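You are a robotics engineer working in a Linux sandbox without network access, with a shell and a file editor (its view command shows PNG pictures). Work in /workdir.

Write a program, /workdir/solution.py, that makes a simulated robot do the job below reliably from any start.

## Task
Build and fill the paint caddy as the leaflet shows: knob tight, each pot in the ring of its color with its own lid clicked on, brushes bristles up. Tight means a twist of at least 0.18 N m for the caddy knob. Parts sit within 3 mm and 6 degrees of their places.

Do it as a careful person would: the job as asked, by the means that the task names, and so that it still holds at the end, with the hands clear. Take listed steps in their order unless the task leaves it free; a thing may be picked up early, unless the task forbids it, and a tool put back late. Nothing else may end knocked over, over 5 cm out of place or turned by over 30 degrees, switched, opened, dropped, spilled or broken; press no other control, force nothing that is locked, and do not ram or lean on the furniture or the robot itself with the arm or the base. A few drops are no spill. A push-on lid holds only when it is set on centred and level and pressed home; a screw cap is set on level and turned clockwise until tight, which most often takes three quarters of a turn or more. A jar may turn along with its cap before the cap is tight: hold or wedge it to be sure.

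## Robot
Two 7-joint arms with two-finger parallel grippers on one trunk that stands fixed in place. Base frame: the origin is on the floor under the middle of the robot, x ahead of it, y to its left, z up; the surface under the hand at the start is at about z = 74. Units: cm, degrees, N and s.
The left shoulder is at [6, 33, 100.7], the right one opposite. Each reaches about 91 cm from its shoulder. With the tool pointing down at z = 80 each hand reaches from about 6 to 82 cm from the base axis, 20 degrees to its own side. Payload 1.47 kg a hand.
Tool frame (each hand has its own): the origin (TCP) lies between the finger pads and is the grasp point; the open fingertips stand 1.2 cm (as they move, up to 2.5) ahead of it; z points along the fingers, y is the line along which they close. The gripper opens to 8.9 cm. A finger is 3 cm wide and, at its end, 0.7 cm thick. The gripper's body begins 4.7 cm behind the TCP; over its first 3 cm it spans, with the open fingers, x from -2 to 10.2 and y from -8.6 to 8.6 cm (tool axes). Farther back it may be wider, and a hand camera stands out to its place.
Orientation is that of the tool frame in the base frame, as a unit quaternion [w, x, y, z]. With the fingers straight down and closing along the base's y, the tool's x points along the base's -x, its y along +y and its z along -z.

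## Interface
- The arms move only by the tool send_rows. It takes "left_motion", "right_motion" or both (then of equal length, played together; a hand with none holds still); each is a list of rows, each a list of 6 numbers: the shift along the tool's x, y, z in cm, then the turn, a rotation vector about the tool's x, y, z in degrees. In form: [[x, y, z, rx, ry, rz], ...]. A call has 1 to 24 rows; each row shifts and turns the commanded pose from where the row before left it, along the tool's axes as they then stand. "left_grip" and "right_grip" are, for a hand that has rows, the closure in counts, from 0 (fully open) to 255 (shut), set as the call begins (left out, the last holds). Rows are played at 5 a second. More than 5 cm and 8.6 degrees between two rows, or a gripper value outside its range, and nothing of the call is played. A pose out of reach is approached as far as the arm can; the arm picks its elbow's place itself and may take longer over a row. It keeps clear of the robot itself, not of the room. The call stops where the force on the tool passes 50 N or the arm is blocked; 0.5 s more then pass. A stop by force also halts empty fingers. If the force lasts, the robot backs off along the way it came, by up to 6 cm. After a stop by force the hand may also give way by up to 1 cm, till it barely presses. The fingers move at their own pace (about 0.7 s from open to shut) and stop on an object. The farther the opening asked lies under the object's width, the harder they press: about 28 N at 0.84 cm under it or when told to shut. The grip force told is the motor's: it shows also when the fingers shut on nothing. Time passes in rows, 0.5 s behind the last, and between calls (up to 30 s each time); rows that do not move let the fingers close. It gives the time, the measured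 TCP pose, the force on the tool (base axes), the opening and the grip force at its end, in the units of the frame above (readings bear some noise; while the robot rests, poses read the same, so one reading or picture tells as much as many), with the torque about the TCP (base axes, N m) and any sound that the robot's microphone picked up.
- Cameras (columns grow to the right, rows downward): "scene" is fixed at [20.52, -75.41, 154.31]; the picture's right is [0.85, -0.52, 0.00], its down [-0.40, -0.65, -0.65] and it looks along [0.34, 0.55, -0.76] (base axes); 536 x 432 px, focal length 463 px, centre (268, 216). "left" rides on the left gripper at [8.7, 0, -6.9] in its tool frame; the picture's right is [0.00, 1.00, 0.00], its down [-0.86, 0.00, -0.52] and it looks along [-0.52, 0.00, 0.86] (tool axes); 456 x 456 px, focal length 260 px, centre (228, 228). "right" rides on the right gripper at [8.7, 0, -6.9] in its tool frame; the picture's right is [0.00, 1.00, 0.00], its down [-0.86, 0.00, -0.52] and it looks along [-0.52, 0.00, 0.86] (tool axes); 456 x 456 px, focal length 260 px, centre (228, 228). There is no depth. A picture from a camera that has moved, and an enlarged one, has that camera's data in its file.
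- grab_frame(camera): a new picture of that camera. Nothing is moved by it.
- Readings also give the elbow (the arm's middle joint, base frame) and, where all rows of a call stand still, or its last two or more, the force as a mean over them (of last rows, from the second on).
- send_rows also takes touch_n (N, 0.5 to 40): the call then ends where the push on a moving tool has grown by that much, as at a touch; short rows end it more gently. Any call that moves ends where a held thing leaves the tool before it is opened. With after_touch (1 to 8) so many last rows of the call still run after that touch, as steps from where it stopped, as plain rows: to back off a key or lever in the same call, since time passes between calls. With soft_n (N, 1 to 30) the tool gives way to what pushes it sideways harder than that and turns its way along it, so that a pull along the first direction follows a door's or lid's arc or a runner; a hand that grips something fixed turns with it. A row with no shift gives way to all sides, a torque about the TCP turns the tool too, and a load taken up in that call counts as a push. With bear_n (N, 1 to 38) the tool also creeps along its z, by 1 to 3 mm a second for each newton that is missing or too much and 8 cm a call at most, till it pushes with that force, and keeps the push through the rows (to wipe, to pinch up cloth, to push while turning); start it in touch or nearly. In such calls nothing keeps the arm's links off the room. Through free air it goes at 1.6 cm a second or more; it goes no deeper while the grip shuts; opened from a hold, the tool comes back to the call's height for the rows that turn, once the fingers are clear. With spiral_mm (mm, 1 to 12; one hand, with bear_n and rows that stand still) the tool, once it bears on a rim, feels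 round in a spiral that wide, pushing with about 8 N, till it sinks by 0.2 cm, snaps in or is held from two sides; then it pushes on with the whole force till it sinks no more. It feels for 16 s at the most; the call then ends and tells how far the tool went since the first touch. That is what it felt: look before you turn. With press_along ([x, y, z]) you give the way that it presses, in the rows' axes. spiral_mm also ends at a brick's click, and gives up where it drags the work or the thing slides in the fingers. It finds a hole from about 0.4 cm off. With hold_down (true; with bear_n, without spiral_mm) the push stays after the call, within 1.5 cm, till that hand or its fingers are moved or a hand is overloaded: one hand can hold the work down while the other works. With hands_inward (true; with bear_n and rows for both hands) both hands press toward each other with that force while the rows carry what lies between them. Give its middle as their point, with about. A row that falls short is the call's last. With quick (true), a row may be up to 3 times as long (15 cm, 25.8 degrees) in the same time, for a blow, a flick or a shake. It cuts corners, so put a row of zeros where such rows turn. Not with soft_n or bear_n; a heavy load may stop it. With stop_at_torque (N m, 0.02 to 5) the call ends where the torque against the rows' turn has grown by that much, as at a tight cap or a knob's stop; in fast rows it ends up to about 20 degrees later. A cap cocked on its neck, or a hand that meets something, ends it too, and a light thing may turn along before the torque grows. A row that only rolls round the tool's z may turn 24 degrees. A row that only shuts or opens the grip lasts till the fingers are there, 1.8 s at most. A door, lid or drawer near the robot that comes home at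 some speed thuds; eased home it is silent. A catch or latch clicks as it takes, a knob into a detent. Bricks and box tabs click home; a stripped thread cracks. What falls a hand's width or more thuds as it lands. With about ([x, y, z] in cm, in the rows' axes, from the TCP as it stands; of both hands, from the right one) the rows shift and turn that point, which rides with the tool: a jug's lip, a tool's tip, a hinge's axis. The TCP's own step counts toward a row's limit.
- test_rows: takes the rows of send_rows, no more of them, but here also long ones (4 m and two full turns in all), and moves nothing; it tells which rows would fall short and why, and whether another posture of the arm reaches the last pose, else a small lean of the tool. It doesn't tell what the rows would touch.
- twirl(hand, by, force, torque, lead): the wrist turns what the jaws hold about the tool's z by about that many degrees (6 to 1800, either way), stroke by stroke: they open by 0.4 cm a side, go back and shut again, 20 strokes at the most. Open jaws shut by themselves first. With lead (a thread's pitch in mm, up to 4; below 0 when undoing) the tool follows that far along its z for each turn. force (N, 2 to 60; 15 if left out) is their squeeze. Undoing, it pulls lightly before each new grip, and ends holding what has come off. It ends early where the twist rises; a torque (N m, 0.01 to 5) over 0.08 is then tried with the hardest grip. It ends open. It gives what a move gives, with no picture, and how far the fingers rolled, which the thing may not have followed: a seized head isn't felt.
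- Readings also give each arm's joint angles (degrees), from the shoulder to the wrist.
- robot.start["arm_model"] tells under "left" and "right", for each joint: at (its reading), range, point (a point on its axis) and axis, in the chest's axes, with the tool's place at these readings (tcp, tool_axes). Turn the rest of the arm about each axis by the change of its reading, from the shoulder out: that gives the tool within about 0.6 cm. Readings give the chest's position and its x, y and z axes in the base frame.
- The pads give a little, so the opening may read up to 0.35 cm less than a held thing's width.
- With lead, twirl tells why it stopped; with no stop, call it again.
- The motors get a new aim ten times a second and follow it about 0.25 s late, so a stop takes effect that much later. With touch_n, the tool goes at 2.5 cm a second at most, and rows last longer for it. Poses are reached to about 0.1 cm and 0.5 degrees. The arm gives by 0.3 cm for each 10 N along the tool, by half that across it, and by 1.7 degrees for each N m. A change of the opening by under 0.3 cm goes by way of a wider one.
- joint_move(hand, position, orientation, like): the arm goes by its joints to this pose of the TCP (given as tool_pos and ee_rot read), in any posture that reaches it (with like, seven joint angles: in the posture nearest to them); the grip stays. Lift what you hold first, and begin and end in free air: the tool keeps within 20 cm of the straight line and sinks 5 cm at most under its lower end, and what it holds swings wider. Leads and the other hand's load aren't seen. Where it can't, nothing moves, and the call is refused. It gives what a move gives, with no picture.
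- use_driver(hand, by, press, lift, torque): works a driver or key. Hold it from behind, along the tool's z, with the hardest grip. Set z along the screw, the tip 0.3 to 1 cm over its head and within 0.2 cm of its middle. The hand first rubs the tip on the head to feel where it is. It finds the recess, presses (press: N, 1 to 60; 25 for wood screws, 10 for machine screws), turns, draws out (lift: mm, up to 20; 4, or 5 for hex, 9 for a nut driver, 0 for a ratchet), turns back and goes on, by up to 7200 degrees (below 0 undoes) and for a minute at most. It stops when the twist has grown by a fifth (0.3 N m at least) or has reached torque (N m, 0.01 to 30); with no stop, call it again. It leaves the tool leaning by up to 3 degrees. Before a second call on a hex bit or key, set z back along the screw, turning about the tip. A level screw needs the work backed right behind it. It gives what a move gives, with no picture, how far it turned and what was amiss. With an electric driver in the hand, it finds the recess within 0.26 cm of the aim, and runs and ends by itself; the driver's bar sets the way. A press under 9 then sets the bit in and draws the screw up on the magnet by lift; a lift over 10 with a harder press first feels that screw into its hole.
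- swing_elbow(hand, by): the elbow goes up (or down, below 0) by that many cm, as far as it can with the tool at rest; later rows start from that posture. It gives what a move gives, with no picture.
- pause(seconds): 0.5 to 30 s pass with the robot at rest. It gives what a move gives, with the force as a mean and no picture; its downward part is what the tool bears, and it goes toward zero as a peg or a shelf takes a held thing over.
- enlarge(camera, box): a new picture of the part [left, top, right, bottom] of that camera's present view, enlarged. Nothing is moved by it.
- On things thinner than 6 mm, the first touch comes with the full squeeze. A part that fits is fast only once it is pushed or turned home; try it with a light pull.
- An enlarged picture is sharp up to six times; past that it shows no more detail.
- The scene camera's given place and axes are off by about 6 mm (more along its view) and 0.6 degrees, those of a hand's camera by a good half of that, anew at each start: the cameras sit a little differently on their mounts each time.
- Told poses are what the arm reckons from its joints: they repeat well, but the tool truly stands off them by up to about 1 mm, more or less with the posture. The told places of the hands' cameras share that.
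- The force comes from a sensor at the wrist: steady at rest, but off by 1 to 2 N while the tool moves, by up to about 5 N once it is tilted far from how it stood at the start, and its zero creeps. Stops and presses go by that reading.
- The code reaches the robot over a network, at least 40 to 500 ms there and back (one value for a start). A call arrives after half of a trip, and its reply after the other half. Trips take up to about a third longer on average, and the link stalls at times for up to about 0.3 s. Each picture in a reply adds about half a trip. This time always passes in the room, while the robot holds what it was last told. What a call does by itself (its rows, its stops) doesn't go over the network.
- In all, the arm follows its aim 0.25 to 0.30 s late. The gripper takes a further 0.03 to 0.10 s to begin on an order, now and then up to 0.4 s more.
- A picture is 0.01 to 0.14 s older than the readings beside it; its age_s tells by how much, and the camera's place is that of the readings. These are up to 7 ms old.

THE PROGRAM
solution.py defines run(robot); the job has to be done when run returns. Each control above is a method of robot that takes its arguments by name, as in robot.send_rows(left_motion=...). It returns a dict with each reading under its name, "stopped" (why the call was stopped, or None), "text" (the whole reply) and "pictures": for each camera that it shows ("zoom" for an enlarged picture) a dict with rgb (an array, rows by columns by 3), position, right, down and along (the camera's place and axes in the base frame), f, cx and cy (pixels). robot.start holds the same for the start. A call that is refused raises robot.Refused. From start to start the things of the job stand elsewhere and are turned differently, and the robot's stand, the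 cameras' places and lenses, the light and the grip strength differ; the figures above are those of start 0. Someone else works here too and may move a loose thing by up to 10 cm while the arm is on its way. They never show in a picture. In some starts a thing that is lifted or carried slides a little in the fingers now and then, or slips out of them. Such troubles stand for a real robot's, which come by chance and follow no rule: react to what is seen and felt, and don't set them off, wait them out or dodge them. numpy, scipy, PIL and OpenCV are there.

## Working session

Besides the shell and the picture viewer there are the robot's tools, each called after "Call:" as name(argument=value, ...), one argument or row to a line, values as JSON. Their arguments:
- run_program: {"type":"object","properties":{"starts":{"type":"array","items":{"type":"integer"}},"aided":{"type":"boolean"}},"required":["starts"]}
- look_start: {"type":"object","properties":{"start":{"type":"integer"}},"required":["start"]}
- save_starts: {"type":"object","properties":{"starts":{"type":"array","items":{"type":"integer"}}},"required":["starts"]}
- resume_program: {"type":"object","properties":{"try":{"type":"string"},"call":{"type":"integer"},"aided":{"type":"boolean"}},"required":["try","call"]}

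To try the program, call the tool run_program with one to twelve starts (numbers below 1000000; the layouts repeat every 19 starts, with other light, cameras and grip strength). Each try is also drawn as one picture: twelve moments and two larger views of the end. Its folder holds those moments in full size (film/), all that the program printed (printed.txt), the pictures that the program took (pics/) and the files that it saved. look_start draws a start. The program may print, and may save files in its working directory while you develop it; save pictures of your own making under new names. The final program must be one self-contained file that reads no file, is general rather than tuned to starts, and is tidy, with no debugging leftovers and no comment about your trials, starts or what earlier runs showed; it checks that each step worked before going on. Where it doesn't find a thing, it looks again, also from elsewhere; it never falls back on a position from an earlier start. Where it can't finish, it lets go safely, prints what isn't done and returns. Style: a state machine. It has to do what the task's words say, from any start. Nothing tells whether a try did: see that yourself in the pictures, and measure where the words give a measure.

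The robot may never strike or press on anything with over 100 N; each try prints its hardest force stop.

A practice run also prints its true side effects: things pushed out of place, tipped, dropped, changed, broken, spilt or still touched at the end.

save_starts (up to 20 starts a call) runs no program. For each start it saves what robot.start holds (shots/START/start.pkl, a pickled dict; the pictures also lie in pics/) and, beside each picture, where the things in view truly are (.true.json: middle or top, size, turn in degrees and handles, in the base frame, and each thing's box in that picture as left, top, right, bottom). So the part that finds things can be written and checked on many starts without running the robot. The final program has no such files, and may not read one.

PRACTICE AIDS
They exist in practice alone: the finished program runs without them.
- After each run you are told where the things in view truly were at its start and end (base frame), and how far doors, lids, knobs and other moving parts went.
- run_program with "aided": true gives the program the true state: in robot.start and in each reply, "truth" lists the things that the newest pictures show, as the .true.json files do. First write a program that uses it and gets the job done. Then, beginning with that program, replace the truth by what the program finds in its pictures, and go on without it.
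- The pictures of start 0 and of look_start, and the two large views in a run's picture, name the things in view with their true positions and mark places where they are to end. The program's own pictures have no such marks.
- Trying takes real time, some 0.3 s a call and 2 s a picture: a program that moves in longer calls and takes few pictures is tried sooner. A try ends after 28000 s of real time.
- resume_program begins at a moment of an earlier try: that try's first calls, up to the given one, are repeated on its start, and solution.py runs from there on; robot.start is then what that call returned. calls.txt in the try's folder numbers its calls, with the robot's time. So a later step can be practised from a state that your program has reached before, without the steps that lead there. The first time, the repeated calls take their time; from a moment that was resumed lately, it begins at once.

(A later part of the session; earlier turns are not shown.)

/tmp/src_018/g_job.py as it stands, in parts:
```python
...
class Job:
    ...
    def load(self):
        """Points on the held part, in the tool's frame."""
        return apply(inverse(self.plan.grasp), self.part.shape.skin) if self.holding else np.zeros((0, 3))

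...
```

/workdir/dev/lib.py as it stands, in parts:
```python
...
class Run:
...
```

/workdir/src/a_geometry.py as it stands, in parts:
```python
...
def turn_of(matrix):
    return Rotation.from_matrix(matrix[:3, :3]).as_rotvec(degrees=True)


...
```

```bash
cd /workdir; cat src/g_job.py
```

```text
# ------------------------------------------------------------------------------------- the job

class State(Enum):
    SURVEY = auto()         # look over the table
    CALIBRATE = auto()      # find how the hand cameras sit, then the parts
    CHOOSE = auto()         # plan the leaflet's next step
    SEARCH = auto()         # look for a part whose place is not known
    FIND_BASE = auto()      # look for the base after it was moved
    APPROACH = auto()       # go over the part and see that it is still there
    GRASP = auto()
    UNSCREW = auto()        # take off a knob that did not go on properly
    LIFT = auto()           # raise the part and see how it is held
    CARRY = auto()
    ALIGN = auto()          # measure the held part and its seat, and line them up
    INSERT = auto()
    TIGHTEN = auto()
    RELEASE = auto()
    CHECK = auto()          # see that the part sits in its place
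    PRESS = auto()          # push home a lid that did not click
    INSPECT = auto()        # look at the finished caddy from three sides
    RECOVER = auto()        # free the hand after a step that did not work
    FINISH = auto()


# x, y and yaw of the left hand as it looks over the table; the right hand's are mirrored
STATIONS = ((45, 31, 0), (68, 31, 0), (56, 9, 0))
MORE_STATIONS = ((36, 14, 0), (52, 46, 0), (66, 16, -35), (62, 40, 40))
TILES = [np.array([x, y, TABLE]) for x in (42, 66) for y in (-42, -16, 10, 36)]
HIGH = 21.0                             # a height over the table that clears the caddy and the brushes
KNOB_TURNS = ((1800, 0.25), (900, 0.25), (900, 0.25), (900, 0.2))       # angles and torques (N m) to try
NUDGES = (0.0, 0.0, 0.18, -0.18)        # how far a part is set off its seat at each try
MOST_SETBACKS, MOST_SETBACKS_A_PART, MOST_STEPS = 30, 7, 900


class Job:
    def __init__(self, robot):
        self.robot, self.bench = robot, Bench()
        self.hands = [Hand(robot, "left"), Hand(robot, "right")]
        self.survey_views = {hand: [] for hand in self.hands}
        self.hand, self.plan, self.part, self.holding = self.hands[0], None, None, False
        self.retries = self.setbacks = self.inspections = 0
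        self.faults = []

    def run(self, state=State.SURVEY):
        for _ in range(MOST_STEPS):
            try:
                state = getattr(self, state.name.lower())()
            except (Trouble, self.robot.Refused) as trouble:
                state = self.setback(trouble)
            if state is State.FINISH:
                break
        self.finish()

    def retry(self, state, trouble):
        """Goes back to a state, unless that has been done too often in a row."""
        self.retries += 1
        if self.retries >= len(NUDGES):
            raise Trouble(trouble)
        return state

    def setback(self, trouble):
        print(f"Trouble: {trouble}")
        self.setbacks, self.retries = self.setbacks + 1, 0
        if self.part:
            self.part.setbacks += (self.hand.tool,)
        if self.setbacks > MOST_SETBACKS or self.part and len(self.part.setbacks) > MOST_SETBACKS_A_PART:
            self.faults.append(str(trouble))
            return State.FINISH
        return State.FIND_BASE if isinstance(trouble, BaseMoved) else State.RECOVER

    # ---- moving

    def load(self):
        """Points on the held part, in the tool's frame."""
        return apply(inverse(self.plan.grasp), self.part.shape.skin) if self.holding else np.zeros((0, 3))

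    def at_level(self, tool, level, opening):
        """The pose, raised or lowered till the lowest point of the hand and its load is at level."""
        lowest = apply(tool, np.vstack([gripper_skin(round(opening, 1)), self.load()]))[:, 2].min()
        return self.hand.drawn_in(shifted(tool, Z * (level - lowest)))

    def rise_to(self, level):
        goal = self.at_level(self.hand.tool, level, self.hand.opening)
        if goal[2, 3] > self.hand.tool[2, 3]:
            self.hand.move(goal)

    def travel(self, goal, opening=None):
        """Takes the hand, with the part that it holds, to goal by a way that is clear."""
        hand = self.hand
        hand.raise_elbow()
        legs = hand.route(hand.tool, goal, max(opening or 0, hand.opening), self.bench.obstacles(), self.load())
        if legs is None:
            raise Trouble(f"the {hand.name} hand has no clear way")
        up, over, down = legs
        hand.move(*up, up[-1], *over, over[-1], *down, opening=opening)
        hand.raise_elbow()

    def park(self, hand):
        self.hand = hand
        if not hand.is_at(hand.home, 3, 15):
            self.travel(hand.home)
        if hand.elbow_swing > 35:
            hand.unwind(hand.home)

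    def take_turn(self, hand):
        """Gets the other hand out of this one's way."""
        self.park(next(other for other in self.hands if other is not hand))
        self.hand = hand
        if hand.elbow_swing > 50:
            self.park(hand)

    def views_round(self, centre, radius):
        """Goes to three sides of a point on the table, and yields a picture from each."""
        hand, centre = self.hand, np.array([*centre[:2], TABLE])
        for roll, lean in ((-110, 0), (0, 20), (110, 0)):
            axes = attitude(bearing(centre - hand.shoulder) + roll * hand.side, lean)
            for level in TABLE + HIGH + np.arange(0, 13, 4):
                goal = self.at_level(pose(centre - 6 * axes[:, 2], axes), level, hand.opening)
                body = np.vstack([hand.body(goal, FULL_OPENING), apply(goal, self.load())])
                if hand.strain(goal) < np.inf and clearance(body, self.bench.obstacles(), 2) > 1.5:
                    self.travel(goal, None if self.holding else FULL_OPENING)
                    yield hand.look(centre + np.vstack([circle(0, radius), circle(3, radius)]))
                    break

    def grip(self):
        """The tool's pose that grips the part where it is now, as nearly as can be in the planned way."""
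        frames = [self.part.pose @ turn for turn in self.part.shape.symmetries]
        return min(frames, key=lambda frame: angle_between(frame, self.plan.start)) @ self.plan.grasp

    def tool_at(self, height):
        """The tool's pose that has the held part over its target, its underside at this height."""
        target = self.plan.target
        return shifted(target, (target[:3, 2] if self.plan.carrier else Z) * (height - self.plan.seat)) @ self.plan.grasp

    # ---- measuring

    def holds(self):
        return self.hand.opening > 0.5 * self.part.kind.width

    def sight(self, view, span):
        """Measures where the part is, within span of where it was. It is lost if it is not there."""
        part = self.part
        turn = 12 if part.fallen else 9 * bool(part.shape.period)
        sway = 1.0 * (part.fallen or part.kind is BRUSHES)
        pivot = pose(apply(part.pose, Z * (part.shape.height / 2 if part.fallen else part.kind.high)))
        match = locate(view, part.shape, part.pose, (span, span, 0, 0, 0, turn), (0.5, 0.5, 0.07, sway, sway, turn / 3),
                       pivot, self.bench.obstacles(part))
        if match.support < 0.5 or match.seen < 0.3:
            part.lose(part.pose, part.fallen)
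        elif part.fallen:
            self.bench.settle(part, match.pose)
        else:
            part.put(standing(*apply(match.pose, Z * part.kind.high)[:2], yaw_of(match.pose), part.pose[2, 3]))
        if part.carrier is self.bench.rack:
            part.hole = part.place
        return part.place is not None

    def measure_base(self, view=None):
        base = self.bench.base
        view, others = view or self.hand.look(base.bounds()), self.bench.obstacles(base)
        if self.holding:
            others.append((self.part.shape, view.tool @ inverse(self.plan.grasp)))
        match = locate(view, BASE, on_table(base.pose), (0.8, 0.8, 0, 0, 0, 3), (0.5, 0.5, 0.07, 0.1, 0.1, 2), others=others)
        if match.support < 0.5:
            raise BaseMoved("the base is not where it was")
        base.place = match.pose

    def measure_hold(self, first=False):
        """Measures how the held part lies between the fingers, and tells whether it was seen.

        One picture tells little about depth, so a slide or a swing is believed only if it fits clearly better.
        """
        shape, kind, others = self.part.shape, self.part.kind, self.bench.obstacles()
        view = self.hand.look(Thing(shape, self.hand.tool @ inverse(self.plan.grasp)).bounds(0.7))
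        frame = view.tool @ inverse(self.plan.grasp)
        pivot = pose(apply(view.tool, Z * (fingertip(kind.width) - 0.7)), attitude(bearing(view.tool[:3, 1]) + 90))
        slender = kind is BRUSHES
        aside, sway = (0.1, 1.0 * first) if slender else (0.3, 0.0)
        options = [(0.0, locate(view, shape, frame, (0, 0, 0.4, 0, 0, 0), (aside, 0.1, 0.3, 0.3, sway, 0), pivot, others))]
        if not first:
            options.append((-0.03, support([view], shape, frame, others)))
        for doubt, shift, swing in ((0.05, 1.6, 0), (0.07, 0.6, 9), (0.1, 1.6, 40)):
            if max(match.support for _, match in options) < 0.85:
                spans, play = (shift, 0, shift, 0, swing, 0), (0.3, 0.1, 0.3, 0.3, 3 * bool(swing), 0)
                options.append((doubt + 0.03 * slender, locate(view, shape, frame, spans, play, pivot, others)))
        match = likeliest(options)
        if match.support > 0.45:
            self.plan.grasp = inverse(match.pose) @ view.tool
        return match.support > 0.45

    def seat_match(self, view, part):
        """A part on the base laid over a picture, with its pose given in the frame of its seat."""
        pivot, others = part.pose @ pose(Z * part.shape.height / 2), self.bench.obstacles(part)
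        turn = 2 * bool(part.shape.period)
        match = likeliest([(0.0, locate(view, part.shape, part.pose, (0.2, 0.2, 0, 0, 0, 0), (0.1, 0.1, 0.05, 0.5, 0.5, turn), pivot, others)),
                           (0.05, locate(view, part.shape, part.pose, (0.2, 0.2, 0.9, 0, 0, 0), (0.05, 0.05, 0.5, 2, 2, turn), pivot, others))])
        return replace(match, pose=inverse(part.pose) @ match.pose)

    # ---- states: finding things

    def survey(self):
        for self.hand in self.hands:
            self.hand.rise(self.hand.home[2, 3] - self.hand.tool[2, 3])
            self.hand.unwind(self.hand.home)
        for stations in (STATIONS, MORE_STATIONS):
            for self.hand, views in self.survey_views.items():
                for x, y, yaw in stations:
                    self.hand.move(pose((x, BENCH[:, 1].mean() + y * self.hand.side, 109), attitude(yaw * self.hand.side, 20)))
                    views += self.hand.scan()
                self.hand.move(self.hand.home)
            views = [view for views in self.survey_views.values() for view in views]
            found = best_of(find_base, views), best_of(find_rack, views)
            if all(found):
                self.bench.base.place, self.bench.rack.place = (on_table(match.pose) for match in found)
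                self.bench.leaflet.place = find_leaflet(views, self.bench.base.pose)
                return State.CALIBRATE
        self.faults.append("the base or the brush rack is not found")
        return State.FINISH

    def calibrate(self):
        base = self.bench.base
        for hand in self.hands:
            if not hand.calibrated:
                self.take_turn(hand)
                error = mount_error_from(list(self.views_round(base.pose[:3, 3], BASE.radius + 1.5)), base.pose)
                if error is None:
                    raise BaseMoved(f"the {hand.name} camera does not see the base where it was")
                hand.mount_error = error
                self.measure_base()
                hand.calibrated = True
            for view in self.survey_views[hand]:
                view.remount(hand.mount_error)
        self.bench.note([view for views in self.survey_views.values() for view in views])
        return State.CHOOSE

    def search(self):
        part, bench = self.part, self.bench
        near = bench.base.pose[:3, 3] if part.last_seen is None else part.last_seen
        for centre in [near, *sorted(TILES, key=lambda tile: np.linalg.norm(tile - near))]:
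            self.take_turn(min(self.hands, key=lambda hand: np.linalg.norm(hand.shoulder - centre) - 8 * (hand is self.hand)))
            views = []
            for view in self.views_round(centre, 16):
                views.append(view)
                bench.note([view])
                if part.place is not None:
                    return State.CHOOSE
            if len(views) > 1 and bench.retrieve(part, views, centre):
                return State.CHOOSE
        self.faults.append(f"the {part} is not found")
        return State.FINISH

    def find_base(self):
        base = self.bench.base
        self.rise_to(TABLE + HIGH)
        for centre in [base.pose[:3, 3], *sorted(TILES, key=lambda tile: apart(pose(tile), base.pose))[:3]]:
            for view in self.views_round(centre, BASE.radius + 11):
                match = find_base(view, self.bench.seated())
                if match:
                    base.place = on_table(match.pose)
                    return State.CARRY if self.holding else State.CHOOSE
        raise Trouble("the base is not found")

    # ---- states: moving a part

    def choose(self):
        bench, missing = self.bench, self.bench.missing()
        if bench.base.place is None:
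            return State.SURVEY
        if not all(hand.calibrated for hand in self.hands):
            return State.CALIBRATE
        if not missing:
            return State.INSPECT
        self.part = next((part for part in missing if part.place is None), missing[0])
        if self.part.place is None:
            return State.SEARCH
        self.plan = (next_plan(bench, self.hands, [part for part in missing if part.kind is self.part.kind])
                     or clearing_plan(bench, self.hands, self.part))
        if self.plan is None:
            self.part.lose(self.part.pose, self.part.fallen)
            raise Trouble(f"no hand can get at the {self.part}")
        self.part = self.plan.part
        return State.APPROACH

    def approach(self):
        part, planned = self.part, self.plan.start @ self.plan.grasp
        self.take_turn(self.plan.hand)
        self.travel(self.at_level(planned, max(part.top, TABLE + CRUISE) + 1.5, part.gape), part.gape)
        view = self.hand.look()
        self.bench.note([view])
        if self.sight(view, 2.0):
            room = clearance(self.hand.body(self.grip(), part.gape), self.bench.obstacles(part), 1)
            if room > 0.1 and np.linalg.norm(self.grip()[:3, 3] - planned[:3, 3]) < 1 and angle_between(self.grip(), planned) < 12:
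                return State.GRASP
        return self.retry(State.CHOOSE, f"the {part} is not where it was seen")

    def grasp(self):
        hand, part = self.hand, self.part
        hand.move(self.at_level(self.grip(), part.top + 1.2, hand.opening))
        if not self.sight(hand.look(part.bounds(1.5)), 0.8):
            return State.CHOOSE
        grip, opening = self.grip(), hand.opening
        on_stud = part.kind is KNOBS and apart(part.pose, self.bench.base.pose) < 0.5 and part.top > TABLE + STUD_TOP
        hand.move(self.at_level(grip, part.top + 1.2, opening))
        part.lose(part.pose, part.fallen)
        if hand.feel([shifted(grip, Z * min(hand.tool[2, 3] - grip[2, 3], 3.0)), grip], 5) and not hand.is_at(grip, 0.3, 2):
            raise Trouble(f"the fingers met something on their way down to the {part}")
        hand.set_jaws(0)
        if abs(hand.opening - part.kind.width) > 0.4:
            hand.set_jaws(opening)
            raise Trouble(f"the fingers did not close on the {part}")
        self.holding, self.retries = True, 0
        return State.UNSCREW if on_stud else State.LIFT

    def unscrew(self):
        for _ in range(3):
            self.hand.twirl(-1800)
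            if self.hand.opening < KNOBS.width + 0.1:
                return State.LIFT
        self.holding = False
        raise Trouble("the knob does not come off")

    def lift(self):
        lowest = apply(self.hand.tool, self.load())[:, 2].min()
        self.rise_to(max(lowest + 2.5, TABLE + (CRUISE if self.part.kind is BRUSHES else 0)))
        if not self.holds():
            raise Trouble(f"the {self.part} has slipped out")
        self.measure_hold(first=True)
        return State.CARRY

    def carry(self):
        if self.plan.final:
            _, seat = Planner(self.bench, self.hands, self.part).on_base(self.hand, self.plan.grasp)
            if seat is None:
                raise Trouble(f"the {self.part} cannot be put in as it is held")
            self.plan.place = seat
        self.travel(self.tool_at(self.plan.gates[0] + 2.5))
        return State.ALIGN

    def align(self):
        hand, plan = self.hand, self.plan
        for gap in (2.5, 0.9) if plan.carrier else (2.5,):
            if not hand.is_at(self.tool_at(plan.gates[0] + gap), 0.5, 2):
                hand.move(self.tool_at(plan.gates[0] + gap))
            before = plan.grasp
            if not self.holds() or not self.measure_hold() and plan.final:
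                raise Trouble(f"the {self.part} is not seen in the hand")
            if angle_between(before, plan.grasp) > 5 or np.linalg.norm(before[:3, 3] - plan.grasp[:3, 3]) > 0.5:
                return self.retry(State.CARRY, f"the {self.part} keeps sliding in the fingers")
            if plan.final:
                self.measure_base()
        if plan.final and self.part.kind is KNOBS:
            slip = inverse(grasps_from_above(KNOBS)[0][1]) @ plan.grasp
            if np.hypot(*slip[:2, 3]) > 0.2 or abs(slip[2, 3]) > 0.5 or tilt_of(slip) > 3:
                raise Trouble("the knob sits askew in the fingers")
        return State.INSERT

    def insert(self):
        hand, plan, kind = self.hand, self.plan, self.part.kind
        snaps, screws = plan.final and kind is LIDS, plan.final and kind is KNOBS
        end = release_height(kind, plan.grasp) if plan.final else plan.seat
        bottom = end if end > plan.seat else plan.seat - (0.6 if snaps or not plan.carrier else 0.3)
        heights = [plan.gates[0] + 0.9]
        while heights[-1] > bottom:
            near = any(-0.5 < heights[-1] - level < 0.75 for level in (*plan.gates, plan.seat))
            heights.append(max(heights[-1] - (0.12 if near else 0.45), bottom))
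        nudge = NUDGES[self.retries] * heading(bearing(hand.tool[:3, 1]) + 90)
        way = [shifted(self.tool_at(height), nudge) for height in heights]
        hand.move(way[0])
        hand.heard = ""
        hand.feel(way[1:], 11 if snaps else 6 if kind.gates[0] == STUD_TOP and plan.final else 4)
        if not self.holds():
            raise Trouble(f"the {self.part} has slipped out")
        enough = STUD_TOP + 0.1 * (self.retries - 1) if screws else end + (0.3 if snaps else 0.55 if plan.carrier else 1.2)
        if hand.tool[2, 3] < self.tool_at(enough)[2, 3] or snaps and "snap" in hand.heard:
            self.part.fast = snaps and "snap" in hand.heard
            return State.TIGHTEN if screws else State.RELEASE
        self.rise_to(TABLE + plan.gates[0] + 2.5)
        return self.retry(State.ALIGN, f"the {self.part} does not go into its place")

    def tighten(self):
        stopped = next(filter(None, (self.hand.twirl(by, torque=torque) for by, torque in KNOB_TURNS)), "")
        self.holding, self.part.fast = False, "torque asked" in stopped
        if not self.part.fast:
            self.part.lose(self.plan.target)
            raise Trouble("the knob does not get tight")
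        return State.RELEASE

    def release(self):
        hand, part = self.hand, self.part
        if hand.opening < part.kind.width + NARROW_GAP:
            hand.set_jaws(part.kind.width + NARROW_GAP)
        part.place, part.carrier, part.fallen = self.plan.place, self.plan.carrier, tilt_of(self.plan.target) > 45
        self.holding, self.retries = False, 0
        self.rise_to(max(part.top, TABLE + self.plan.gates[0]) + 2.0)
        return State.CHECK if self.plan.final else State.CHOOSE

    # ---- states: making sure

    def check(self):
        part = self.part
        self.measure_base()
        match = self.seat_match(self.hand.look(part.bounds(1.0)), part)
        if match.support > 0.4 and part.kind is LIDS and not part.fast and LIDS.is_home(shifted(match.pose, -Z * match.pose[2, 3]), 1.5):
            return State.PRESS
        if match.support < 0.4 or not part.kind.is_home(match.pose):
            part.lose(part.pose)
            raise Trouble(f"the {part} is not seen in its place")
        return State.CHOOSE

    def press(self):
        hand, part = self.hand, self.part
        hand.set_jaws(0)
        tips = apply(hand.tool, gripper_skin(0.0))
        on_lid = shifted(hand.tool, apply(part.pose, Z * LID.height) - tips[tips[:, 2] < tips[:, 2].min() + 0.1].mean(0))
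        hand.move(shifted(on_lid, Z * 1.8))
        part.fast = hand.feel([shifted(on_lid, Z * gap) for gap in np.arange(1.7, -1.5, -0.12)], 25)
        hand.move(shifted(on_lid, Z * 2.5), opening=part.gape)
        return self.retry(State.CHECK, f"the {part} cannot be pressed home")

    def inspect(self):
        self.part, self.inspections = None, self.inspections + 1
        verdicts = {part: [] for part in self.bench.seated() if part.kind in (KNOBS, LIDS, BRUSHES)}
        for view in self.views_round(self.bench.base.pose[:3, 3], BASE.radius + 1.5):
            self.measure_base(view)
            for part, verdict in verdicts.items():
                match = self.seat_match(view, part)
                if match.seen > 0.25:
                    verdict.append(match.support > 0.45 and part.kind.is_home(match.pose, 1.5))
        amiss = [part for part, verdict in verdicts.items() if verdict and not any(verdict) or not (part.fast or part.kind is BRUSHES)]
        for part in amiss:
            part.lose(part.pose)
        return State.CHOOSE if amiss and self.inspections < 3 else State.FINISH

    def recover(self):
        hand, part = self.hand, self.part
        hand.send([hand.STILL] * 3)
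        if self.holding and self.holds():
            plan = Planner(self.bench, self.hands, part).set_aside(hand, self.plan.grasp)
            if plan is None:
                raise Trouble(f"there is no place to put the {part} down")
            self.plan = plan
            return State.CARRY
        if self.holding:
            self.holding = False
            part.lose(hand.tool @ inverse(self.plan.grasp))
        self.rise_to(TABLE + HIGH)
        return State.CHOOSE

    def let_go(self):
        """Sets a part that is still held straight down."""
        hand = self.hand
        if self.holding:
            hand.feel([shifted(hand.tool, -Z * depth) for depth in np.arange(0.3, hand.tool[2, 3] - TABLE, 0.3)], 5)
            hand.set_jaws(self.part.gape)
            self.holding = False
            self.rise_to(TABLE + HIGH)

    def finish(self):
        for step in (self.let_go, *(partial(self.park, hand) for hand in sorted(self.hands, key=lambda hand: hand is not self.hand))):
            try:
                step()
            except (Trouble, self.robot.Refused) as trouble:
                self.faults.append(str(trouble))
        if self.bench.missing():
            self.faults.append("not in place: " + ", ".join(map(str, self.bench.missing())))
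        print("Not done: " + "; ".join(self.faults) if self.faults else "The caddy is built and filled.")


def run(robot):
    Job(robot).run()
```

```bash
cd /workdir; cat dev/z_debug.py dev/z_inject.py dev/z_menu.py dev/build.sh dev/ed.py dev/lib.py dev/t7.py dev/t8.py dev/f3.py dev/brief.sh dev/ev.sh dev/stat.py
```

```text
# ---- development tail
import pickle as _pk, time as _time, traceback as _tb
np.set_printoptions(precision=2, suppress=True, linewidth=220)
_D = {'t': 0.0, 'f': None, 'pic': 0, 'truth': {}, 'job': None}
def _log(*a):
    if _D['f'] is None: _D['f'] = open('log.txt', 'w')
    print(f"{_D['t']:6.1f}", *a, file=_D['f'], flush=True)
def _things(r):
    t = r.get('truth') or []
    return t['things'] if isinstance(t, dict) else t
class _Robot:
    def __init__(s, r): s.r = r; s.start = r.start; s.Refused = r.Refused; s.n = 0
    def __getattr__(s, name):
        f = getattr(s.r, name)
        def call(**kw):
            s.n += 1
            try: r = f(**kw)
            except s.r.Refused as e:
                _log(f'   #{s.n}', name, 'REFUSED', e); raise
            _D['t'] = r.get('time_s', _D['t'])
            if name in ('grab_frame', 'enlarge'):
                _D['pic'] = s.n; _D['truth'][s.n] = _things(r); return r
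            h = kw.get('hand') or ('left' if 'left_motion' in kw else 'right')
            if h + '_tool_pos' in r:
                extra = [l[:70] for l in r['text'].split('\n') if l.startswith(('heard', 'fingers', 'strokes'))]
                opts = {k: v for k, v in kw.items() if not k.endswith('motion') and k not in ('hand', 'position', 'orientation', 'like')}
                _log(f'   #{s.n}', name[:5], h[0], len(kw.get(h + '_motion', [])), opts or '', 'p', r[h + '_tool_pos'], 'F', r[h + '_wrist_force'], 'M', r[h + '_moment'][2], 'o', r[h + '_opening'], 'ez', r[h + '_elbow'][2], 'J', [round(j) for j in r[h + '_joint angles']], (r['stopped'] or '')[:110], extra or '')
            return r
        return call
def _truth_of(part):
    for x in _D['truth'].get(_D['pic'], []):
        if part and part.kind.name.split()[-1] in x['name'] and (part.kind not in (POTS, LIDS) or part.colour in x['name']) and 'rack' not in x['name']:
            _log('  truth', {k: v for k, v in x.items() if k not in ('box', 'handles')})
def _wrap_state(name):
    f = getattr(Job, name)
    def g(self):
        _log(name.upper(), self.part or ''); c = _time.process_time()
        out = f(self)
        if name == 'choose' and out is State.APPROACH:
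            p = self.plan
            _log('  plan', p.part, p.hand.name, 'cost', round(p.cost, 1), 'lean', round(bearing((-p.grasp[2, 2], p.grasp[0, 2]))), 'at', p.start[:3, 3], 'tilt', round(tilt_of(p.start)), 'yaw', round(yaw_of(p.start)), '->', round(yaw_of(p.target)), 'base' if p.final else 'table', 'cpu', round(_time.process_time() - c, 1))
        if name == 'calibrate':
            _log('  mounts', [h.mount_error for h in self.hands], 'parts', [(str(p), None if p.place is None else p.pose[:2, 3].round(1).tolist()) for p in self.bench.parts])
        if name == 'search':
            p = self.part
            _log('  found', p, None if p.place is None else ('middle', apply(p.pose, Z * p.shape.height / 2), 'axis', p.pose[:3, 2], 'fallen', p.fallen, 'carrier', p.carrier is not None), 'cpu', round(_time.process_time() - c, 1)); _truth_of(p)
        _D.setdefault('states', []).append((self.robot.n, out.name, _snapshot(self)))
        return out
    setattr(Job, name, g)
_F = ('fast', 'fallen', 'last_seen', 'setbacks', 'hole')
def _snapshot(j):
    b = j.bench; T = [b.base, b.rack, b.leaflet] + b.parts; ix = lambda t: None if t is None else T.index(t)
    p = j.plan
    return dict(things=[(t.place, ix(t.carrier)) for t in T], extra=[{k: getattr(t, k) for k in _F} for t in b.parts], mounts=[h.mount_error for h in j.hands], skews=[h.skew for h in j.hands], hand=j.hands.index(j.hand), part=ix(j.part), holding=j.holding,
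                plan=None if p is None else dict(vars(p), part=ix(p.part), hand=j.hands.index(p.hand), carrier=ix(p.carrier)))
def _restore(j, s):
    b = j.bench; T = [b.base, b.rack, b.leaflet] + b.parts; th = lambda i: None if i is None else T[i]
    for t, (pl, c) in zip(T, s['things']): t.place, t.carrier = pl, th(c)
    for t, e in zip(b.parts, s['extra']): vars(t).update(e)
    for h, m, k in zip(j.hands, s['mounts'], s['skews']): h.mount_error, h.skew, h.calibrated = m, k, True
    j.hand = j.hands[s['hand']]; j.part, j.holding = th(s['part']), s['holding']
    if s['plan']: j.plan = Plan(**dict(s['plan'], part=th(s['plan']['part']), hand=j.hands[s['plan']['hand']], carrier=th(s['plan']['carrier'])))
for _s in State:
    if _s is not State.FINISH: _wrap_state(_s.name.lower())
_names = {id(v): k for k, v in list(globals().items()) if isinstance(v, Shape)}
_locate = locate
def locate(view, shape, frame, spans, play, pivot=None, others=(), keep=3):
    m = _locate(view, shape, frame, spans, play, pivot, others, keep)
    if hasattr(view, 'n') and not _D.get('quiet') and shape is not RACK and _D['job'].bench.leaflet.place is not None:
        d = turn_of(m.pose @ inverse(frame))
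        _log(f'      fit {_names.get(id(shape))} pic#{view.n} s{m.support:.2f} v{m.seen:.2f} at', m.pose[:3, 3], 'shift', m.pose[:3, 3] - frame[:3, 3], 'turn', d, 'tilt', round(tilt_of(m.pose), 1))
        _D.setdefault('fits', []).append(dict(n=view.n, shape=_names.get(id(shape)), frame=frame, pose=m.pose, spans=spans, play=play, pivot=pivot, others=[(_names.get(id(s)), f) for s, f in others]))
    return m
_seat = Job.seat_match
def _seat2(self, view, part):
    _D['quiet'] = True; m = _seat(self, view, part); _D['quiet'] = False; views = [view]
    _log(f'      fit {_names.get(id(part.shape))} pic#{views[0].n} s{m.support:.2f} v{m.seen:.2f} at', (part.pose @ m.pose)[:3, 3], 'shift', m.pose[:3, 3], 'turn', turn_of(m.pose), 'tilt', round(tilt_of(m.pose), 1))
    for v in views: _D.setdefault('fits', []).append(dict(n=v.n, shape=_names.get(id(part.shape)), frame=part.pose, pose=part.pose @ m.pose, others=[(_names.get(id(s)), f) for s, f in self.bench.obstacles(part)]))
    return m
Job.seat_match = _seat2
_lsq = least_squares
def least_squares(*a):
    r = _lsq(*a); _log('      mount cost', round(r.cost, 1), len(r.fun)); return r
_ff = find_fallen
def find_fallen(views, shape, colour, around, others, hunches):
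    c = _time.process_time()
    r = _ff(views, shape, colour, around, others, hunches)
    _D.setdefault('fallen', []).append(dict(ns=[v.n for v in views], shape=_names[id(shape)], colour=colour, around=around, others=[(_names.get(id(s)), f) for s, f in others], hunches=hunches, result=r))
    _log('      fallen', [v.n for v in views], None if r is None else r[:3, 3], 'cpu', round(_time.process_time() - c, 1))
    return r
_look = Hand.look
def _look2(self, points=None, box=None):
    v = _look(self, points, box); v.n = _D['pic']
    _D.setdefault('views', {})[v.n] = dict(hand=self.name, told=v.told, f=v.f, centre=v.centre, opening=v.opening, mount=self.mount_error)
    return v
Hand.look = _look2
_hold = Job.measure_hold
def _hold2(self, first=False):
    g = self.plan.grasp; _D['quiet'] = True; r = _hold(self, first); _D['quiet'] = False; a, b = inverse(g), inverse(self.plan.grasp)
    _log(f'      hold: pic#{_D["pic"]}', _D['opts'], 'origin in tool', b[:3, 3], 'change', b[:3, 3] - a[:3, 3], 'turn', turn_of(b @ inverse(a)), r)
    tool = _D['views'][_D['pic']]['told'] @ inverse(CAMERA)
    _D.setdefault('fits', []).append(dict(n=_D['pic'], shape=_names[id(self.part.shape)], frame=tool @ a, pose=tool @ b, hold=first, others=[(_names.get(id(s)), f) for s, f in self.bench.obstacles()]))
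    return r
_likeliest = likeliest
def likeliest(options):
    _D['opts'] = 's ' + '/'.join(f'{m.support:.2f}' for _, m in options); return _likeliest(options)
Job.measure_hold = _hold2
_setback = Job.setback
def _setback2(self, trouble):
    _log('TROUBLE', trouble, '|', self.hand.reply['text'][-400:].replace('\n', ' | '))
    self.robot.grab_frame(camera='scene'); _log('  scene pic', self.robot.n); _truth_of(self.part)
    return _setback(self, trouble)
Job.setback = _setback2
def run(robot):
    j = _D['job'] = Job(_Robot(robot))
    try:
        if 'MAIN' in globals(): MAIN(j)
        else: j.run()
    except Exception:
        _log(_tb.format_exc()); print(_tb.format_exc()[-900:])
    finally:
        _pk.dump({k: _D.get(k) for k in ('states', 'fits', 'views', 'truth', 'fallen')}, open('log.pkl', 'wb'))

# ---- development tail: drops on purpose
_I = {'skip': set(), 'todo': None, 'rng': None}
_missing = Bench.missing
Bench.missing = lambda self: [p for p in _missing(self) if p not in _I['skip']]
_carry = Job.carry
def _drop(self, tilt):
    hand, rng = self.hand, _I['rng']
    goal = self.tool_at(self.plan.gates[0] + 2.5)
    hand.raise_elbow()
    up, over, down = hand.route(hand.tool, goal, hand.opening, self.bench.obstacles(), self.load())
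    k = int(rng.uniform(0.0, _I.get('far', 0.8)) * len(over))
    hand.move(*up, up[-1], *over[:k])
    if tilt:
        low = apply(hand.tool, np.vstack([gripper_skin(round(hand.opening, 1)), self.load()]))[:, 2].min()
        done = False
        for amount in (tilt, 0.8 * tilt, 0.6 * tilt):
            for up_by in (0, 3, 6, 10):
                for sign in (1, -1):
                    way = [self.at_level(hand.tool @ pose(axes=rot(Y * sign * a)), low + up_by, hand.opening) for a in np.linspace(0, amount, 7)]
                    if not done and all(hand.strain(t) < 6 and hand.body(t, 5)[:, 2].min() > TABLE + 2 and clearance(np.vstack([hand.body(t, 5), apply(t, self.load())]), self.bench.obstacles(), 2) > 0.8 for t in way):
                        hand.move(*way); _log('  INJECT tilt', sign * amount, 'at', hand.tool[:3, 3])
                        hand.set_jaws(self.part.kind.width + 1.5); hand.send([hand.STILL] * 4)
                        frame = hand.tool @ inverse(self.plan.grasp)
                        hand.move(*way[::-1]); done = True
    if not tilt or not done:
        _log('  INJECT moving at', hand.tool[:3, 3])
        hand.send(hand.rows_through(over[k:k + 4] or [hand.tool]) + [hand.STILL] * 2, self.part.kind.width + 0.7)
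    hand.set_jaws(0)
    raise Trouble('injected drop')
def _carry2(self):
    p = self.part
    if self.plan.final and not getattr(p, 'injected', False):
        for item in _I['todo']:
            if item[0] in p.kind.name and not (item[0] == 'brush' and p.kind is HOLDERS):
                p.injected = True; _I['todo'].remove(item)
                if item[1] is not None: _drop(self, item[1])
                break
    return _carry(self)
Job.carry = _carry2
def MAIN(j):
    key = tuple(j.robot.start['right_tool_pos']); _I['rng'] = rng = np.random.default_rng(int(abs(sum(key)) * 100) + SEED)
    _I['todo'] = list(MENU(rng)); _log('menu', _I['todo'], key)
    finish, j.finish, state = j.finish, lambda: None, State.SURVEY
    for _ in range(8):
        j.run(state)
        p = j.part
        if p is None or not j.bench.missing(): break
        _log('GIVE UP', p, j.faults); print('GIVE UP', p)
        try: j.let_go(); j.rise_to(TABLE + HIGH)
        except Trouble: pass
        _I['skip'] |= {p} | {q for q in j.bench.parts if q.kind is LIDS and p.kind is POTS and q.colour == p.colour} | (set(j.bench.parts[:4]) if p in j.bench.parts[:4] else set())
        j.setbacks, j.holding, state = 0, False, State.CHOOSE
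    finish()
SEED = 0
MOST_SETBACKS_A_PART = 5
def MENU(rng):
    stack = [('spacer', 0), ('holder', 80), ('grip', 50), ('knob', 70)]
    return [stack[k] for k in rng.permutation(4)[:2]] + [('pot', 80), ('lid', None), ('lid', 85), ('lid', 0), ('brush', None), ('brush', 0), ('brush', 0)]
#!/bin/sh
cd /workdir && cat src/[a-y]_*.py "$@" > solution.py && python3 -c "import ast;ast.parse(open('solution.py').read())" && wc -l solution.py
def sub(path, old, new, count=1):
    path = '/workdir/' + path
    s = open(path).read()
    assert s.count(old) >= 1, (path, old)
    open(path, 'w').write(s.replace(old, new, count))
def between(path, start, end, new):
    """Replaces from the first 'start' up to (not including) the next 'end' (None: end of file)."""
    path = '/workdir/' + path
    s = open(path).read()
    a = s.index(start); b = len(s) if end is None else s.index(end, a + len(start))
    open(path, 'w').write(s[:a] + new + s[b:])
import glob,pickle,json,sys,time,os
for _f in sorted(glob.glob('/workdir/src/[a-y]_*.py')): exec(compile(open(_f).read(),_f,'exec'))
np.set_printoptions(precision=2,suppress=True,linewidth=200)
def logviews(run,err=None):
    out={}
    for d in pickle.load(open(f'/workdir/runs/{run}/log.pkl','rb')):
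        if d['cam']=='scene': continue
        out[d['name']]=View(d,d['st'][d['cam']+'_opening'],np.zeros(6) if err is None else np.array(err[d['cam']]))
        out[d['name']].hand=d['cam']
    return out
def truth(s):
    T={};n=0;seen=set()
    for f in glob.glob(f'/workdir/shots/{s%19}/pics/*.true.json'):
        for t in json.load(open(f))['things']:
            k=t['name']
            if k=='chubby brush':
                if tuple(t['centre']) in seen: continue
                seen.add(tuple(t['centre'])); k=f'brush {n}'; n+=1
            T[k]=standing(*t['centre'][:2],t['yaw'],t['foot_top_z'][0])
    return T
def overlay(v,items,k=1,others=(),mask=False):
    im=cv2.resize(v.rgb,None,fx=k,fy=k,interpolation=cv2.INTER_CUBIC).copy()
    if mask:
        m=cv2.resize(v.free,None,fx=k,fy=k,interpolation=cv2.INTER_NEAREST)<.5; im[m]=im[m]//2+np.array([60,0,60],np.uint8)
    for it in items:
        shape,fr=it[:2]
        P,_,_=edges_of(v,shape,fr,others)
        if not len(P): continue
        for u in (v.project(P)+.5)*k-.5:
            c,r=int(round(u[0])),int(round(u[1]))
            if 0<=c<im.shape[1]-1 and 0<=r<im.shape[0]-1: im[r:r+(2 if k>1 else 1),c:c+(2 if k>1 else 1)]=(0,255,0)
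        if len(it)>2:
            u=v.project(fr[:3,3])*k; cv2.putText(im,it[2],(int(u[0])+8,int(u[1])-10),0,.4,(255,255,0),1)
    return im
def sheet(ims,out='/tmp/a.png',cols=4):
    ims=list(ims)
    while len(ims)%cols: ims.append(0*ims[0])
    cv2.imwrite(out,np.vstack([np.hstack(ims[i:i+cols]) for i in range(0,len(ims),cols)])[:,:,::-1])
class Run:
    def __init__(s,name):
        s.name=name; s.d=pickle.load(open(f'/workdir/runs/{name}/log.pkl','rb'))
        s.files=sorted((f for f in glob.glob(f'/workdir/runs/{name}/pics/*.png') if 'scene' not in f and '/000_' not in f),key=lambda f:int(os.path.basename(f).split('_')[0]))
        assert len(s.files)==len(s.d['views']),(len(s.files),len(s.d['views']))
    def view(s,n):
        f=s.files[sorted(s.d['views']).index(n)]; m=s.d['views'][n]; t=m['told']
        pic=dict(rgb=cv2.imread(f)[:,:,::-1],f=m['f'],cx=m['centre'][0]+.5,cy=m['centre'][1]+.5,position=t[:3,3],right=t[:3,0],down=t[:3,1],along=t[:3,2])
        return View(pic,m['opening'],m['mount'])
    def fits(s,n): return [f for f in s.d['fits'] if f['n']==n]
    def show(s,n,k=1):
        v=s.view(n); im=overlay(v,[(globals()[f['shape']],f['pose']) for f in s.fits(n)[-1:]],k,[(globals()[a],b) for f in s.fits(n)[-1:] for a,b in f['others']])
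        cv2.putText(im,str(n),(4,14),0,.5,(255,255,0),1); return im
exec(open('/workdir/dev/lib.py').read())
L=pickle.load(open('/workdir/dev/layouts.pkl','rb'))
arms=[Arm(1),Arm(-1)]
def lean_of(g): return round(bearing((-g[2,2],g[0,2])))
for s in map(int,sys.argv[1:]):
    d=L[s]; B=Bench(); B.base.place,B.rack.place,B.leaflet.place=d['base'],d['rack'],d['leaflet']
    for p,f in zip(B.parts,d['parts']): p.place=f
    t0=time.time(); out=[]
    while B.missing():
        kind=B.missing()[0].kind; cands=[p for p in B.missing() if p.kind is kind]
        pl=next_plan(B,arms,cands) or clearing_plan(B,arms,cands[0])
        if not pl:
            p=cands[0]
            out.append(f'\n    !!{p} at {p.pose[:2,3].round()}\n'); p.place,p.carrier=B.seats(p)[0],B.base; continue
        p=pl.part; kind=p.kind
        goal=shifted(pl.target,Z*(pl.gates[0]-pl.seat+2.5))@pl.grasp
        O=B.obstacles(p)
        r=pl.hand.route(pl.start@pl.grasp,goal,kind.width,O,apply(inverse(pl.grasp),p.shape.skin))
        c1=clearance(pl.hand.body(pl.start@pl.grasp,p.gape),O,2); c2=clearance(pl.hand.body(shifted(pl.target,Z*(release_height(kind,pl.grasp)-kind.seat)*pl.final)@pl.grasp,kind.width+NARROW_GAP),O,2)
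        if pl.cost>5 or not r or min(c1,c2)<.45: out.append(f"{p.colour[0]+kind.name[0]}{'LR'[pl.hand.side<0]}{lean_of(pl.grasp)}{'' if pl.final else '>'}:{pl.cost:.1f}({c1:.1f},{c2:.1f})"+(f"/{r[0][-1][2,3]-pl.grasp[2,3]-TABLE:.0f}" if r else '/NOROUTE'))
        p.place,p.carrier=pl.place,pl.carrier
    print(s,B.base.pose[:2,3].round(),round(time.time()-t0),'s',' '.join(out),flush=True)
exec(open('/workdir/dev/lib.py').read())
L=pickle.load(open('/workdir/dev/layouts.pkl','rb'))
arms=[Arm(1),Arm(-1)]
def lean_of(g): return round(bearing((-g[2,2],g[0,2])))
def bench(s,k):
    d=L[s]; B=Bench(); B.base.place,B.rack.place,B.leaflet.place=d['base'],d['rack'],d['leaflet']
    for p,f in zip(B.parts,d['parts']): p.place=f
    for p in B.parts[:k]: p.place,p.carrier=B.seats(p)[0],B.base
    return B
def chain(B,p):
    out=[]
    for n in range(5):
        t0=time.time(); pl=Planner(B,arms,p).best()
        if not pl: return out+[f'NONE({time.time()-t0:.0f}s)']
        out.append(f"{'LR'[pl.hand.side<0]}{lean_of(pl.grasp)}:{pl.cost:.1f}->{'base' if pl.final else 'rack' if pl.carrier else round(tilt_of(pl.target))}({time.time()-t0:.0f}s)")
        if pl.final: return out
        p.place,p.carrier,p.fallen=pl.place,pl.carrier,tilt_of(pl.target)>45
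    return out+['LOOP']
if __name__=='__main__':
  rng=np.random.default_rng(int(sys.argv[1]))
  for k,tilt in eval(sys.argv[2]):
    for rep in range(3):
        s=rng.choice(sorted(L)); B=bench(s,k); p=B.parts[k]
        src=p.pose; p.lose(src)
        for _ in range(200):
            u=rng.uniform(); c=src[:2,3]*(1-u)+B.base.pose[:2,3]*u+rng.normal(0,3,2)
            axes=rot(Z*rng.uniform(0,360))@rot(Y*tilt)
            f=pose((*c,TABLE),axes)@pose(-Z*p.shape.height/2); f=shifted(f,Z*(TABLE-apply(f,p.shape.skin)[:,2].min()))
            room=clearance(apply(f,p.shape.skin),B.obstacles(p),9)
            if room>0.1: break
        B.settle(p,f)
        print(s,p,tilt,c.round(),'room',round(room,1),chain(B,p),flush=True)
exec(open('/workdir/dev/lib.py').read())
KIND={k.shape:k for k in LOOSE_KINDS+(BRUSHES,)}
def cases(names):
    for name in names:
        r=Run(name); seen=[]
        for f in r.d['fallen'] or []:
            key=(f['shape'],f['colour'],None if f['result'] is None else apply(f['result'],globals()[f['shape']].middle))
            if any(k[:2]==key[:2] and (key[2] is None and k[2] is None or key[2] is not None and k[2] is not None and np.linalg.norm(k[2]-key[2])<4) for k in seen): continue
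            seen.append(key); yield r,f
def truth_at(r,f):
    nm={'LID':f['colour']+' pot lid','POT':f['colour']+' paint pot','BRUSH':'chubby brush','HOLDER':'brush holder','KNOB':'caddy knob','SPACER':'spacer tube','GRIP':'carrying grip'}[f['shape']]
    return [t for n in f['ns'] for t in r.d['truth'][n] if t['name']==nm]
if __name__=='__main__':
  for r,f in cases(sys.argv[1:]):
    shape=globals()[f['shape']]; kind=KIND[shape]; views=[r.view(n) for n in f['ns']]; t0=time.time()
    F=Finder(views,kind,f['colour'],[(globals()[a],b) for a,b in f['others']],f['around'],f.get('reach',16))
    H=f['hunches']; nb=len(H)//25; 
    res=F.best(f.get('berths',H[:25*nb:25]),H); T=truth_at(r,f)
    s=f"{r.name} {f['ns'][0]} {f['shape']} {time.time()-t0:.0f}s "
    if res is None: print(s,None,[(t['centre'],t['tilt']) for t in T][:4],flush=True); continue
    m=apply(res,shape.middle); t=min(T,key=lambda t:np.linalg.norm(t['centre']-m),default=None); M=support(views,shape,res,F.others)
    print(s,m,'tilt',round(tilt_of(res)),'s%.2f v%.2f m%.2f'%(M.support,M.seen,F.merit(M)),'| err',t and (m-t['centre']),t and t['tilt'],flush=True)
#!/bin/sh
# compact view of a log between two patterns / line numbers
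sed 's/ M [-0-9.]* o / o /; s/ez [0-9.]* J \[[^]]*\]//; s/send_ //; s/the force on the tool changed by as much as was asked.*commanded pose now[^[]*/TOUCH /' "$1" | cut -c1-${W:-170}
#!/bin/sh
# events of a run: states, plans, troubles, finds
grep -n "TROUBLE\|INJECT\|  found\|  truth\|GIVE UP\|  plan .*\(tilt [1-9]\|table\)\|menu" /workdir/runs/$1/log.txt | sed "s/ | .*//; s/'size.*'yaw'/yaw/; s/'name': //; s/array//g; s/, 'foot_top_z'/ z/" | grep -v "truth.*brush'" | cut -c1-${W:-190}
import re,sys,numpy as np
for run in sys.argv[1:]:
    L=open(f'/workdir/runs/{run}/log.txt').read().split('\n'); state=''; print('==',run); plans=[]; last=None
    for l in L:
        m=re.match(r'\s*([\d.]+) ([A-Z_]+) ?(.*)',l)
        if m and m[2]!='TROUBLE':
            if m[2]=='ALIGN' and state.startswith('INSERT'): print(m[1],'JAM',m[3])
            if m[2] in('SEARCH','PRESS','FIND_BASE','LOOK_FOR'): print(m[1],m[2],m[3])
            if m[2]=='CHOOSE' and state.startswith('APPROACH'): print(m[1],'REPLAN',m[3])
            state=m[2]+' '+m[3]
        t=l[:6]
        num=lambda s:np.array([float(x) for x in s.split()])
        if 'TROUBLE' in l: print(l[:110])
        if ' truth ' in l and 'brush' not in l: print(re.sub(r"'size.*'yaw",'yaw',l)[:150])
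        if 'Traceback' in l or 'Error' in l or 'REFUSED' in l: print(l[:200])
        m=re.search(r'hold: .*change \[(.*?)\] turn \[(.*?)\]',l)
        if m and (np.linalg.norm(num(m[1]))>.17 or np.linalg.norm(num(m[2]))>1.5): print(t,'SLIDE',state,num(m[1]),num(m[2]))
        m=re.search(r'plan (.*) (left|right) cost ([\d.]+) lean (-?\d+).* (base|table)',l)
        if m and (float(m[3])>5.5 or m[5]=='table'): print(t,'plan',m.groups())
        m=re.search(r'fit (\w+) pic#(\d+) s([\d.]+) v([\d.]+) .*shift \[(.*?)\] turn \[(.*?)\] tilt ([\d.]+)',l)
        if m and not state.startswith(('CALIB','SEARCH')):
            sh,tu=num(m[5]),num(m[6])
            if float(m[3])<.6 or state.startswith(('CHECK','INSPECT')) and (np.linalg.norm(sh)>.2 or np.linalg.norm(tu)>2) or m[1]=='BASE' and (np.linalg.norm(sh)>.35 or abs(tu[2])>.6): print(t,state,'fit',m[1],m[2],m[3],m[4],sh,tu)
        if 'twirl' in l: print(t,'twirl',re.sub(r'F \[.*J \[.*?\]','',l[l.index(' p ['):])[:150])
        m=re.search(r"heard: ([^']*)",l)
        if m and m[1]!='snap': print(t,state,'heard',m[1])
        m=re.search(r'J \[(.*?)\]',l)
        if m and abs(int(m[1].split(',')[2]))>45 and last!=state: print(t,state,'J',m[1]); last=state
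    print('snaps',sum('heard: snap' in l for l in L),'swings',sum(' swing ' in l for l in L),'joint moves',sum(' joint ' in l for l in L))
```

```bash
cd /workdir; ls runs; ls; python3 -c "
import pickle
s=pickle.load(open('shots/0/start.pkl','rb'))
print(s.keys())
import pprint
pprint.pprint(s['arm_model'])
"
```

```text
002_start12
003_start12
004_start12
005_start12
006_start12
007_start12
008_start12
009_start12
010_start0
010_start1
010_start2
010_start3
011_start10
011_start11
011_start13
011_start14
011_start15
011_start17
011_start4
011_start5
011_start6
011_start7
011_start8
011_start9
012_start12
013_start12
013_start4
014_start12
015_start19
015_start21
015_start25
015_start27
016_start27
017_start16
017_start18
017_start25
017_start30
018_start18
018_start25
018_start41
018_start45
dev
pics
runs
shots
solution.py
src
start0
dict_keys(['stopped', 'text', 'time_s', 'left_tool_pos', 'left_ee_rot', 'left_wrist_force', 'left_moment', 'left_opening', 'left_gripper_force', 'left_joint angles', 'left_elbow', 'right_tool_pos', 'right_ee_rot', 'right_wrist_force', 'right_moment', 'right_opening', 'right_gripper_force', 'right_joint angles', 'right_elbow', 'chest position', 'chest axes', 'pictures', 'arm_model'])
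{'left': {'at': [39.26, -16.36, -14.71, 121.51, -4.26, 74.32, -153.66],
          'axis': [[0.0, 0.0, -1.0],
                   [0.6328, 0.7743, 0.0],
                   [0.2181, -0.1783, -0.9595],
                   [0.4234, 0.9031, -0.0715],
                   [-0.8636, 0.4262, 0.2692],
                   [0.4425, 0.8967, -0.0001],
                   [-0.0009, 0.0005, 1.0]],
          'point': [[6.0, 33.0, 0.0],
                    [6.0, 33.0, 0.0],
                    [-0.39, 38.22, 28.11],
                    [4.22, 36.17, 29.54],
                    [35.92, 21.17, 27.77],
                    [35.92, 21.17, 27.77],
                    [42.75, 17.8, 18.07]],
          'range': [[-175.0, 175.0],
                    [-116.0, 118.0],
                    [-175.0, 175.0],
                    [-3.0, 181.0],
                    [-175.0, 175.0],
                    [-95.0, 178.0],
                    [-175.0, 175.0]],
          'slides': [False, False, False, False, False, False, False],
          'tcp': [42.76, 17.79, 3.09],
          'tool_axes': [[-1.0, -0.0012, -0.0009],
                        [-0.0012, 1.0, -0.0005],
                        [0.0009, -0.0005, -1.0]]},
 'right': {'at': [83.57, -18.52, -52.15, 123.39, -15.55, 68.88, -141.71],
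           'axis': [[0.0, 0.0, 1.0],
                    [-0.9937, 0.1119, 0.0],
                    [-0.0355, -0.3156, 0.9482],
                    [-0.526, 0.8127, 0.2508],
                    [0.7291, 0.5827, -0.359],
                    [-0.6241, 0.7813, 0.0006],
                    [0.0006, 0.0013, -1.0]],
           'point': [[6.0, -33.0, 0.0],
                     [6.0, -33.0, 0.0],
                     [4.96, -42.25, 27.78],
                     [9.42, -39.68, 28.81],
                     [37.78, -19.67, 23.48],
                     [37.78, -19.67, 23.48],
                     [43.73, -14.92, 13.79]],
           'range': [[-175.0, 175.0],
                     [-116.0, 118.0],
                     [-175.0, 175.0],
                     [-3.0, 181.0],
                     [-175.0, 175.0],
                     [-95.0, 178.0],
                     [-175.0, 175.0]],
           'slides': [False, False, False, False, False, False, False],
           'tcp': [43.74, -14.9, -1.19],
           'tool_axes': [[-1.0, -0.0057, -0.0006],
                         [-0.0057, 1.0, 0.0013],
                         [0.0006, 0.0013, -1.0]]}}
```

```bash
cd /workdir; grep -n "TROUBLE.*not seen in its place" runs/018*/log.txt | cut -c1-140; python3 - <<'E'
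exec(open('/workdir/dev/lib.py').read())
r=Run('018_start25')
S=np.array([[*(k[:3,3]+k[:3,:3]@np.array([50,0,95])-np.array([50,0,95])),*turn_of(k)] for _,_,s in r.d['states'] for k in s['skews']])
print(abs(S).max(0),S.std(0))
E
```

```text
runs/018_start45/log.txt:1487:1955.8 TROUBLE the teal brush is not seen in its place | [-0.1, 0.5, -0.4] | right_mean force: [-0.29, 0.49, -
[0.16 0.15 0.15 0.17 0.27 0.18] [0.09 0.05 0.04 0.06 0.05 0.05]
```

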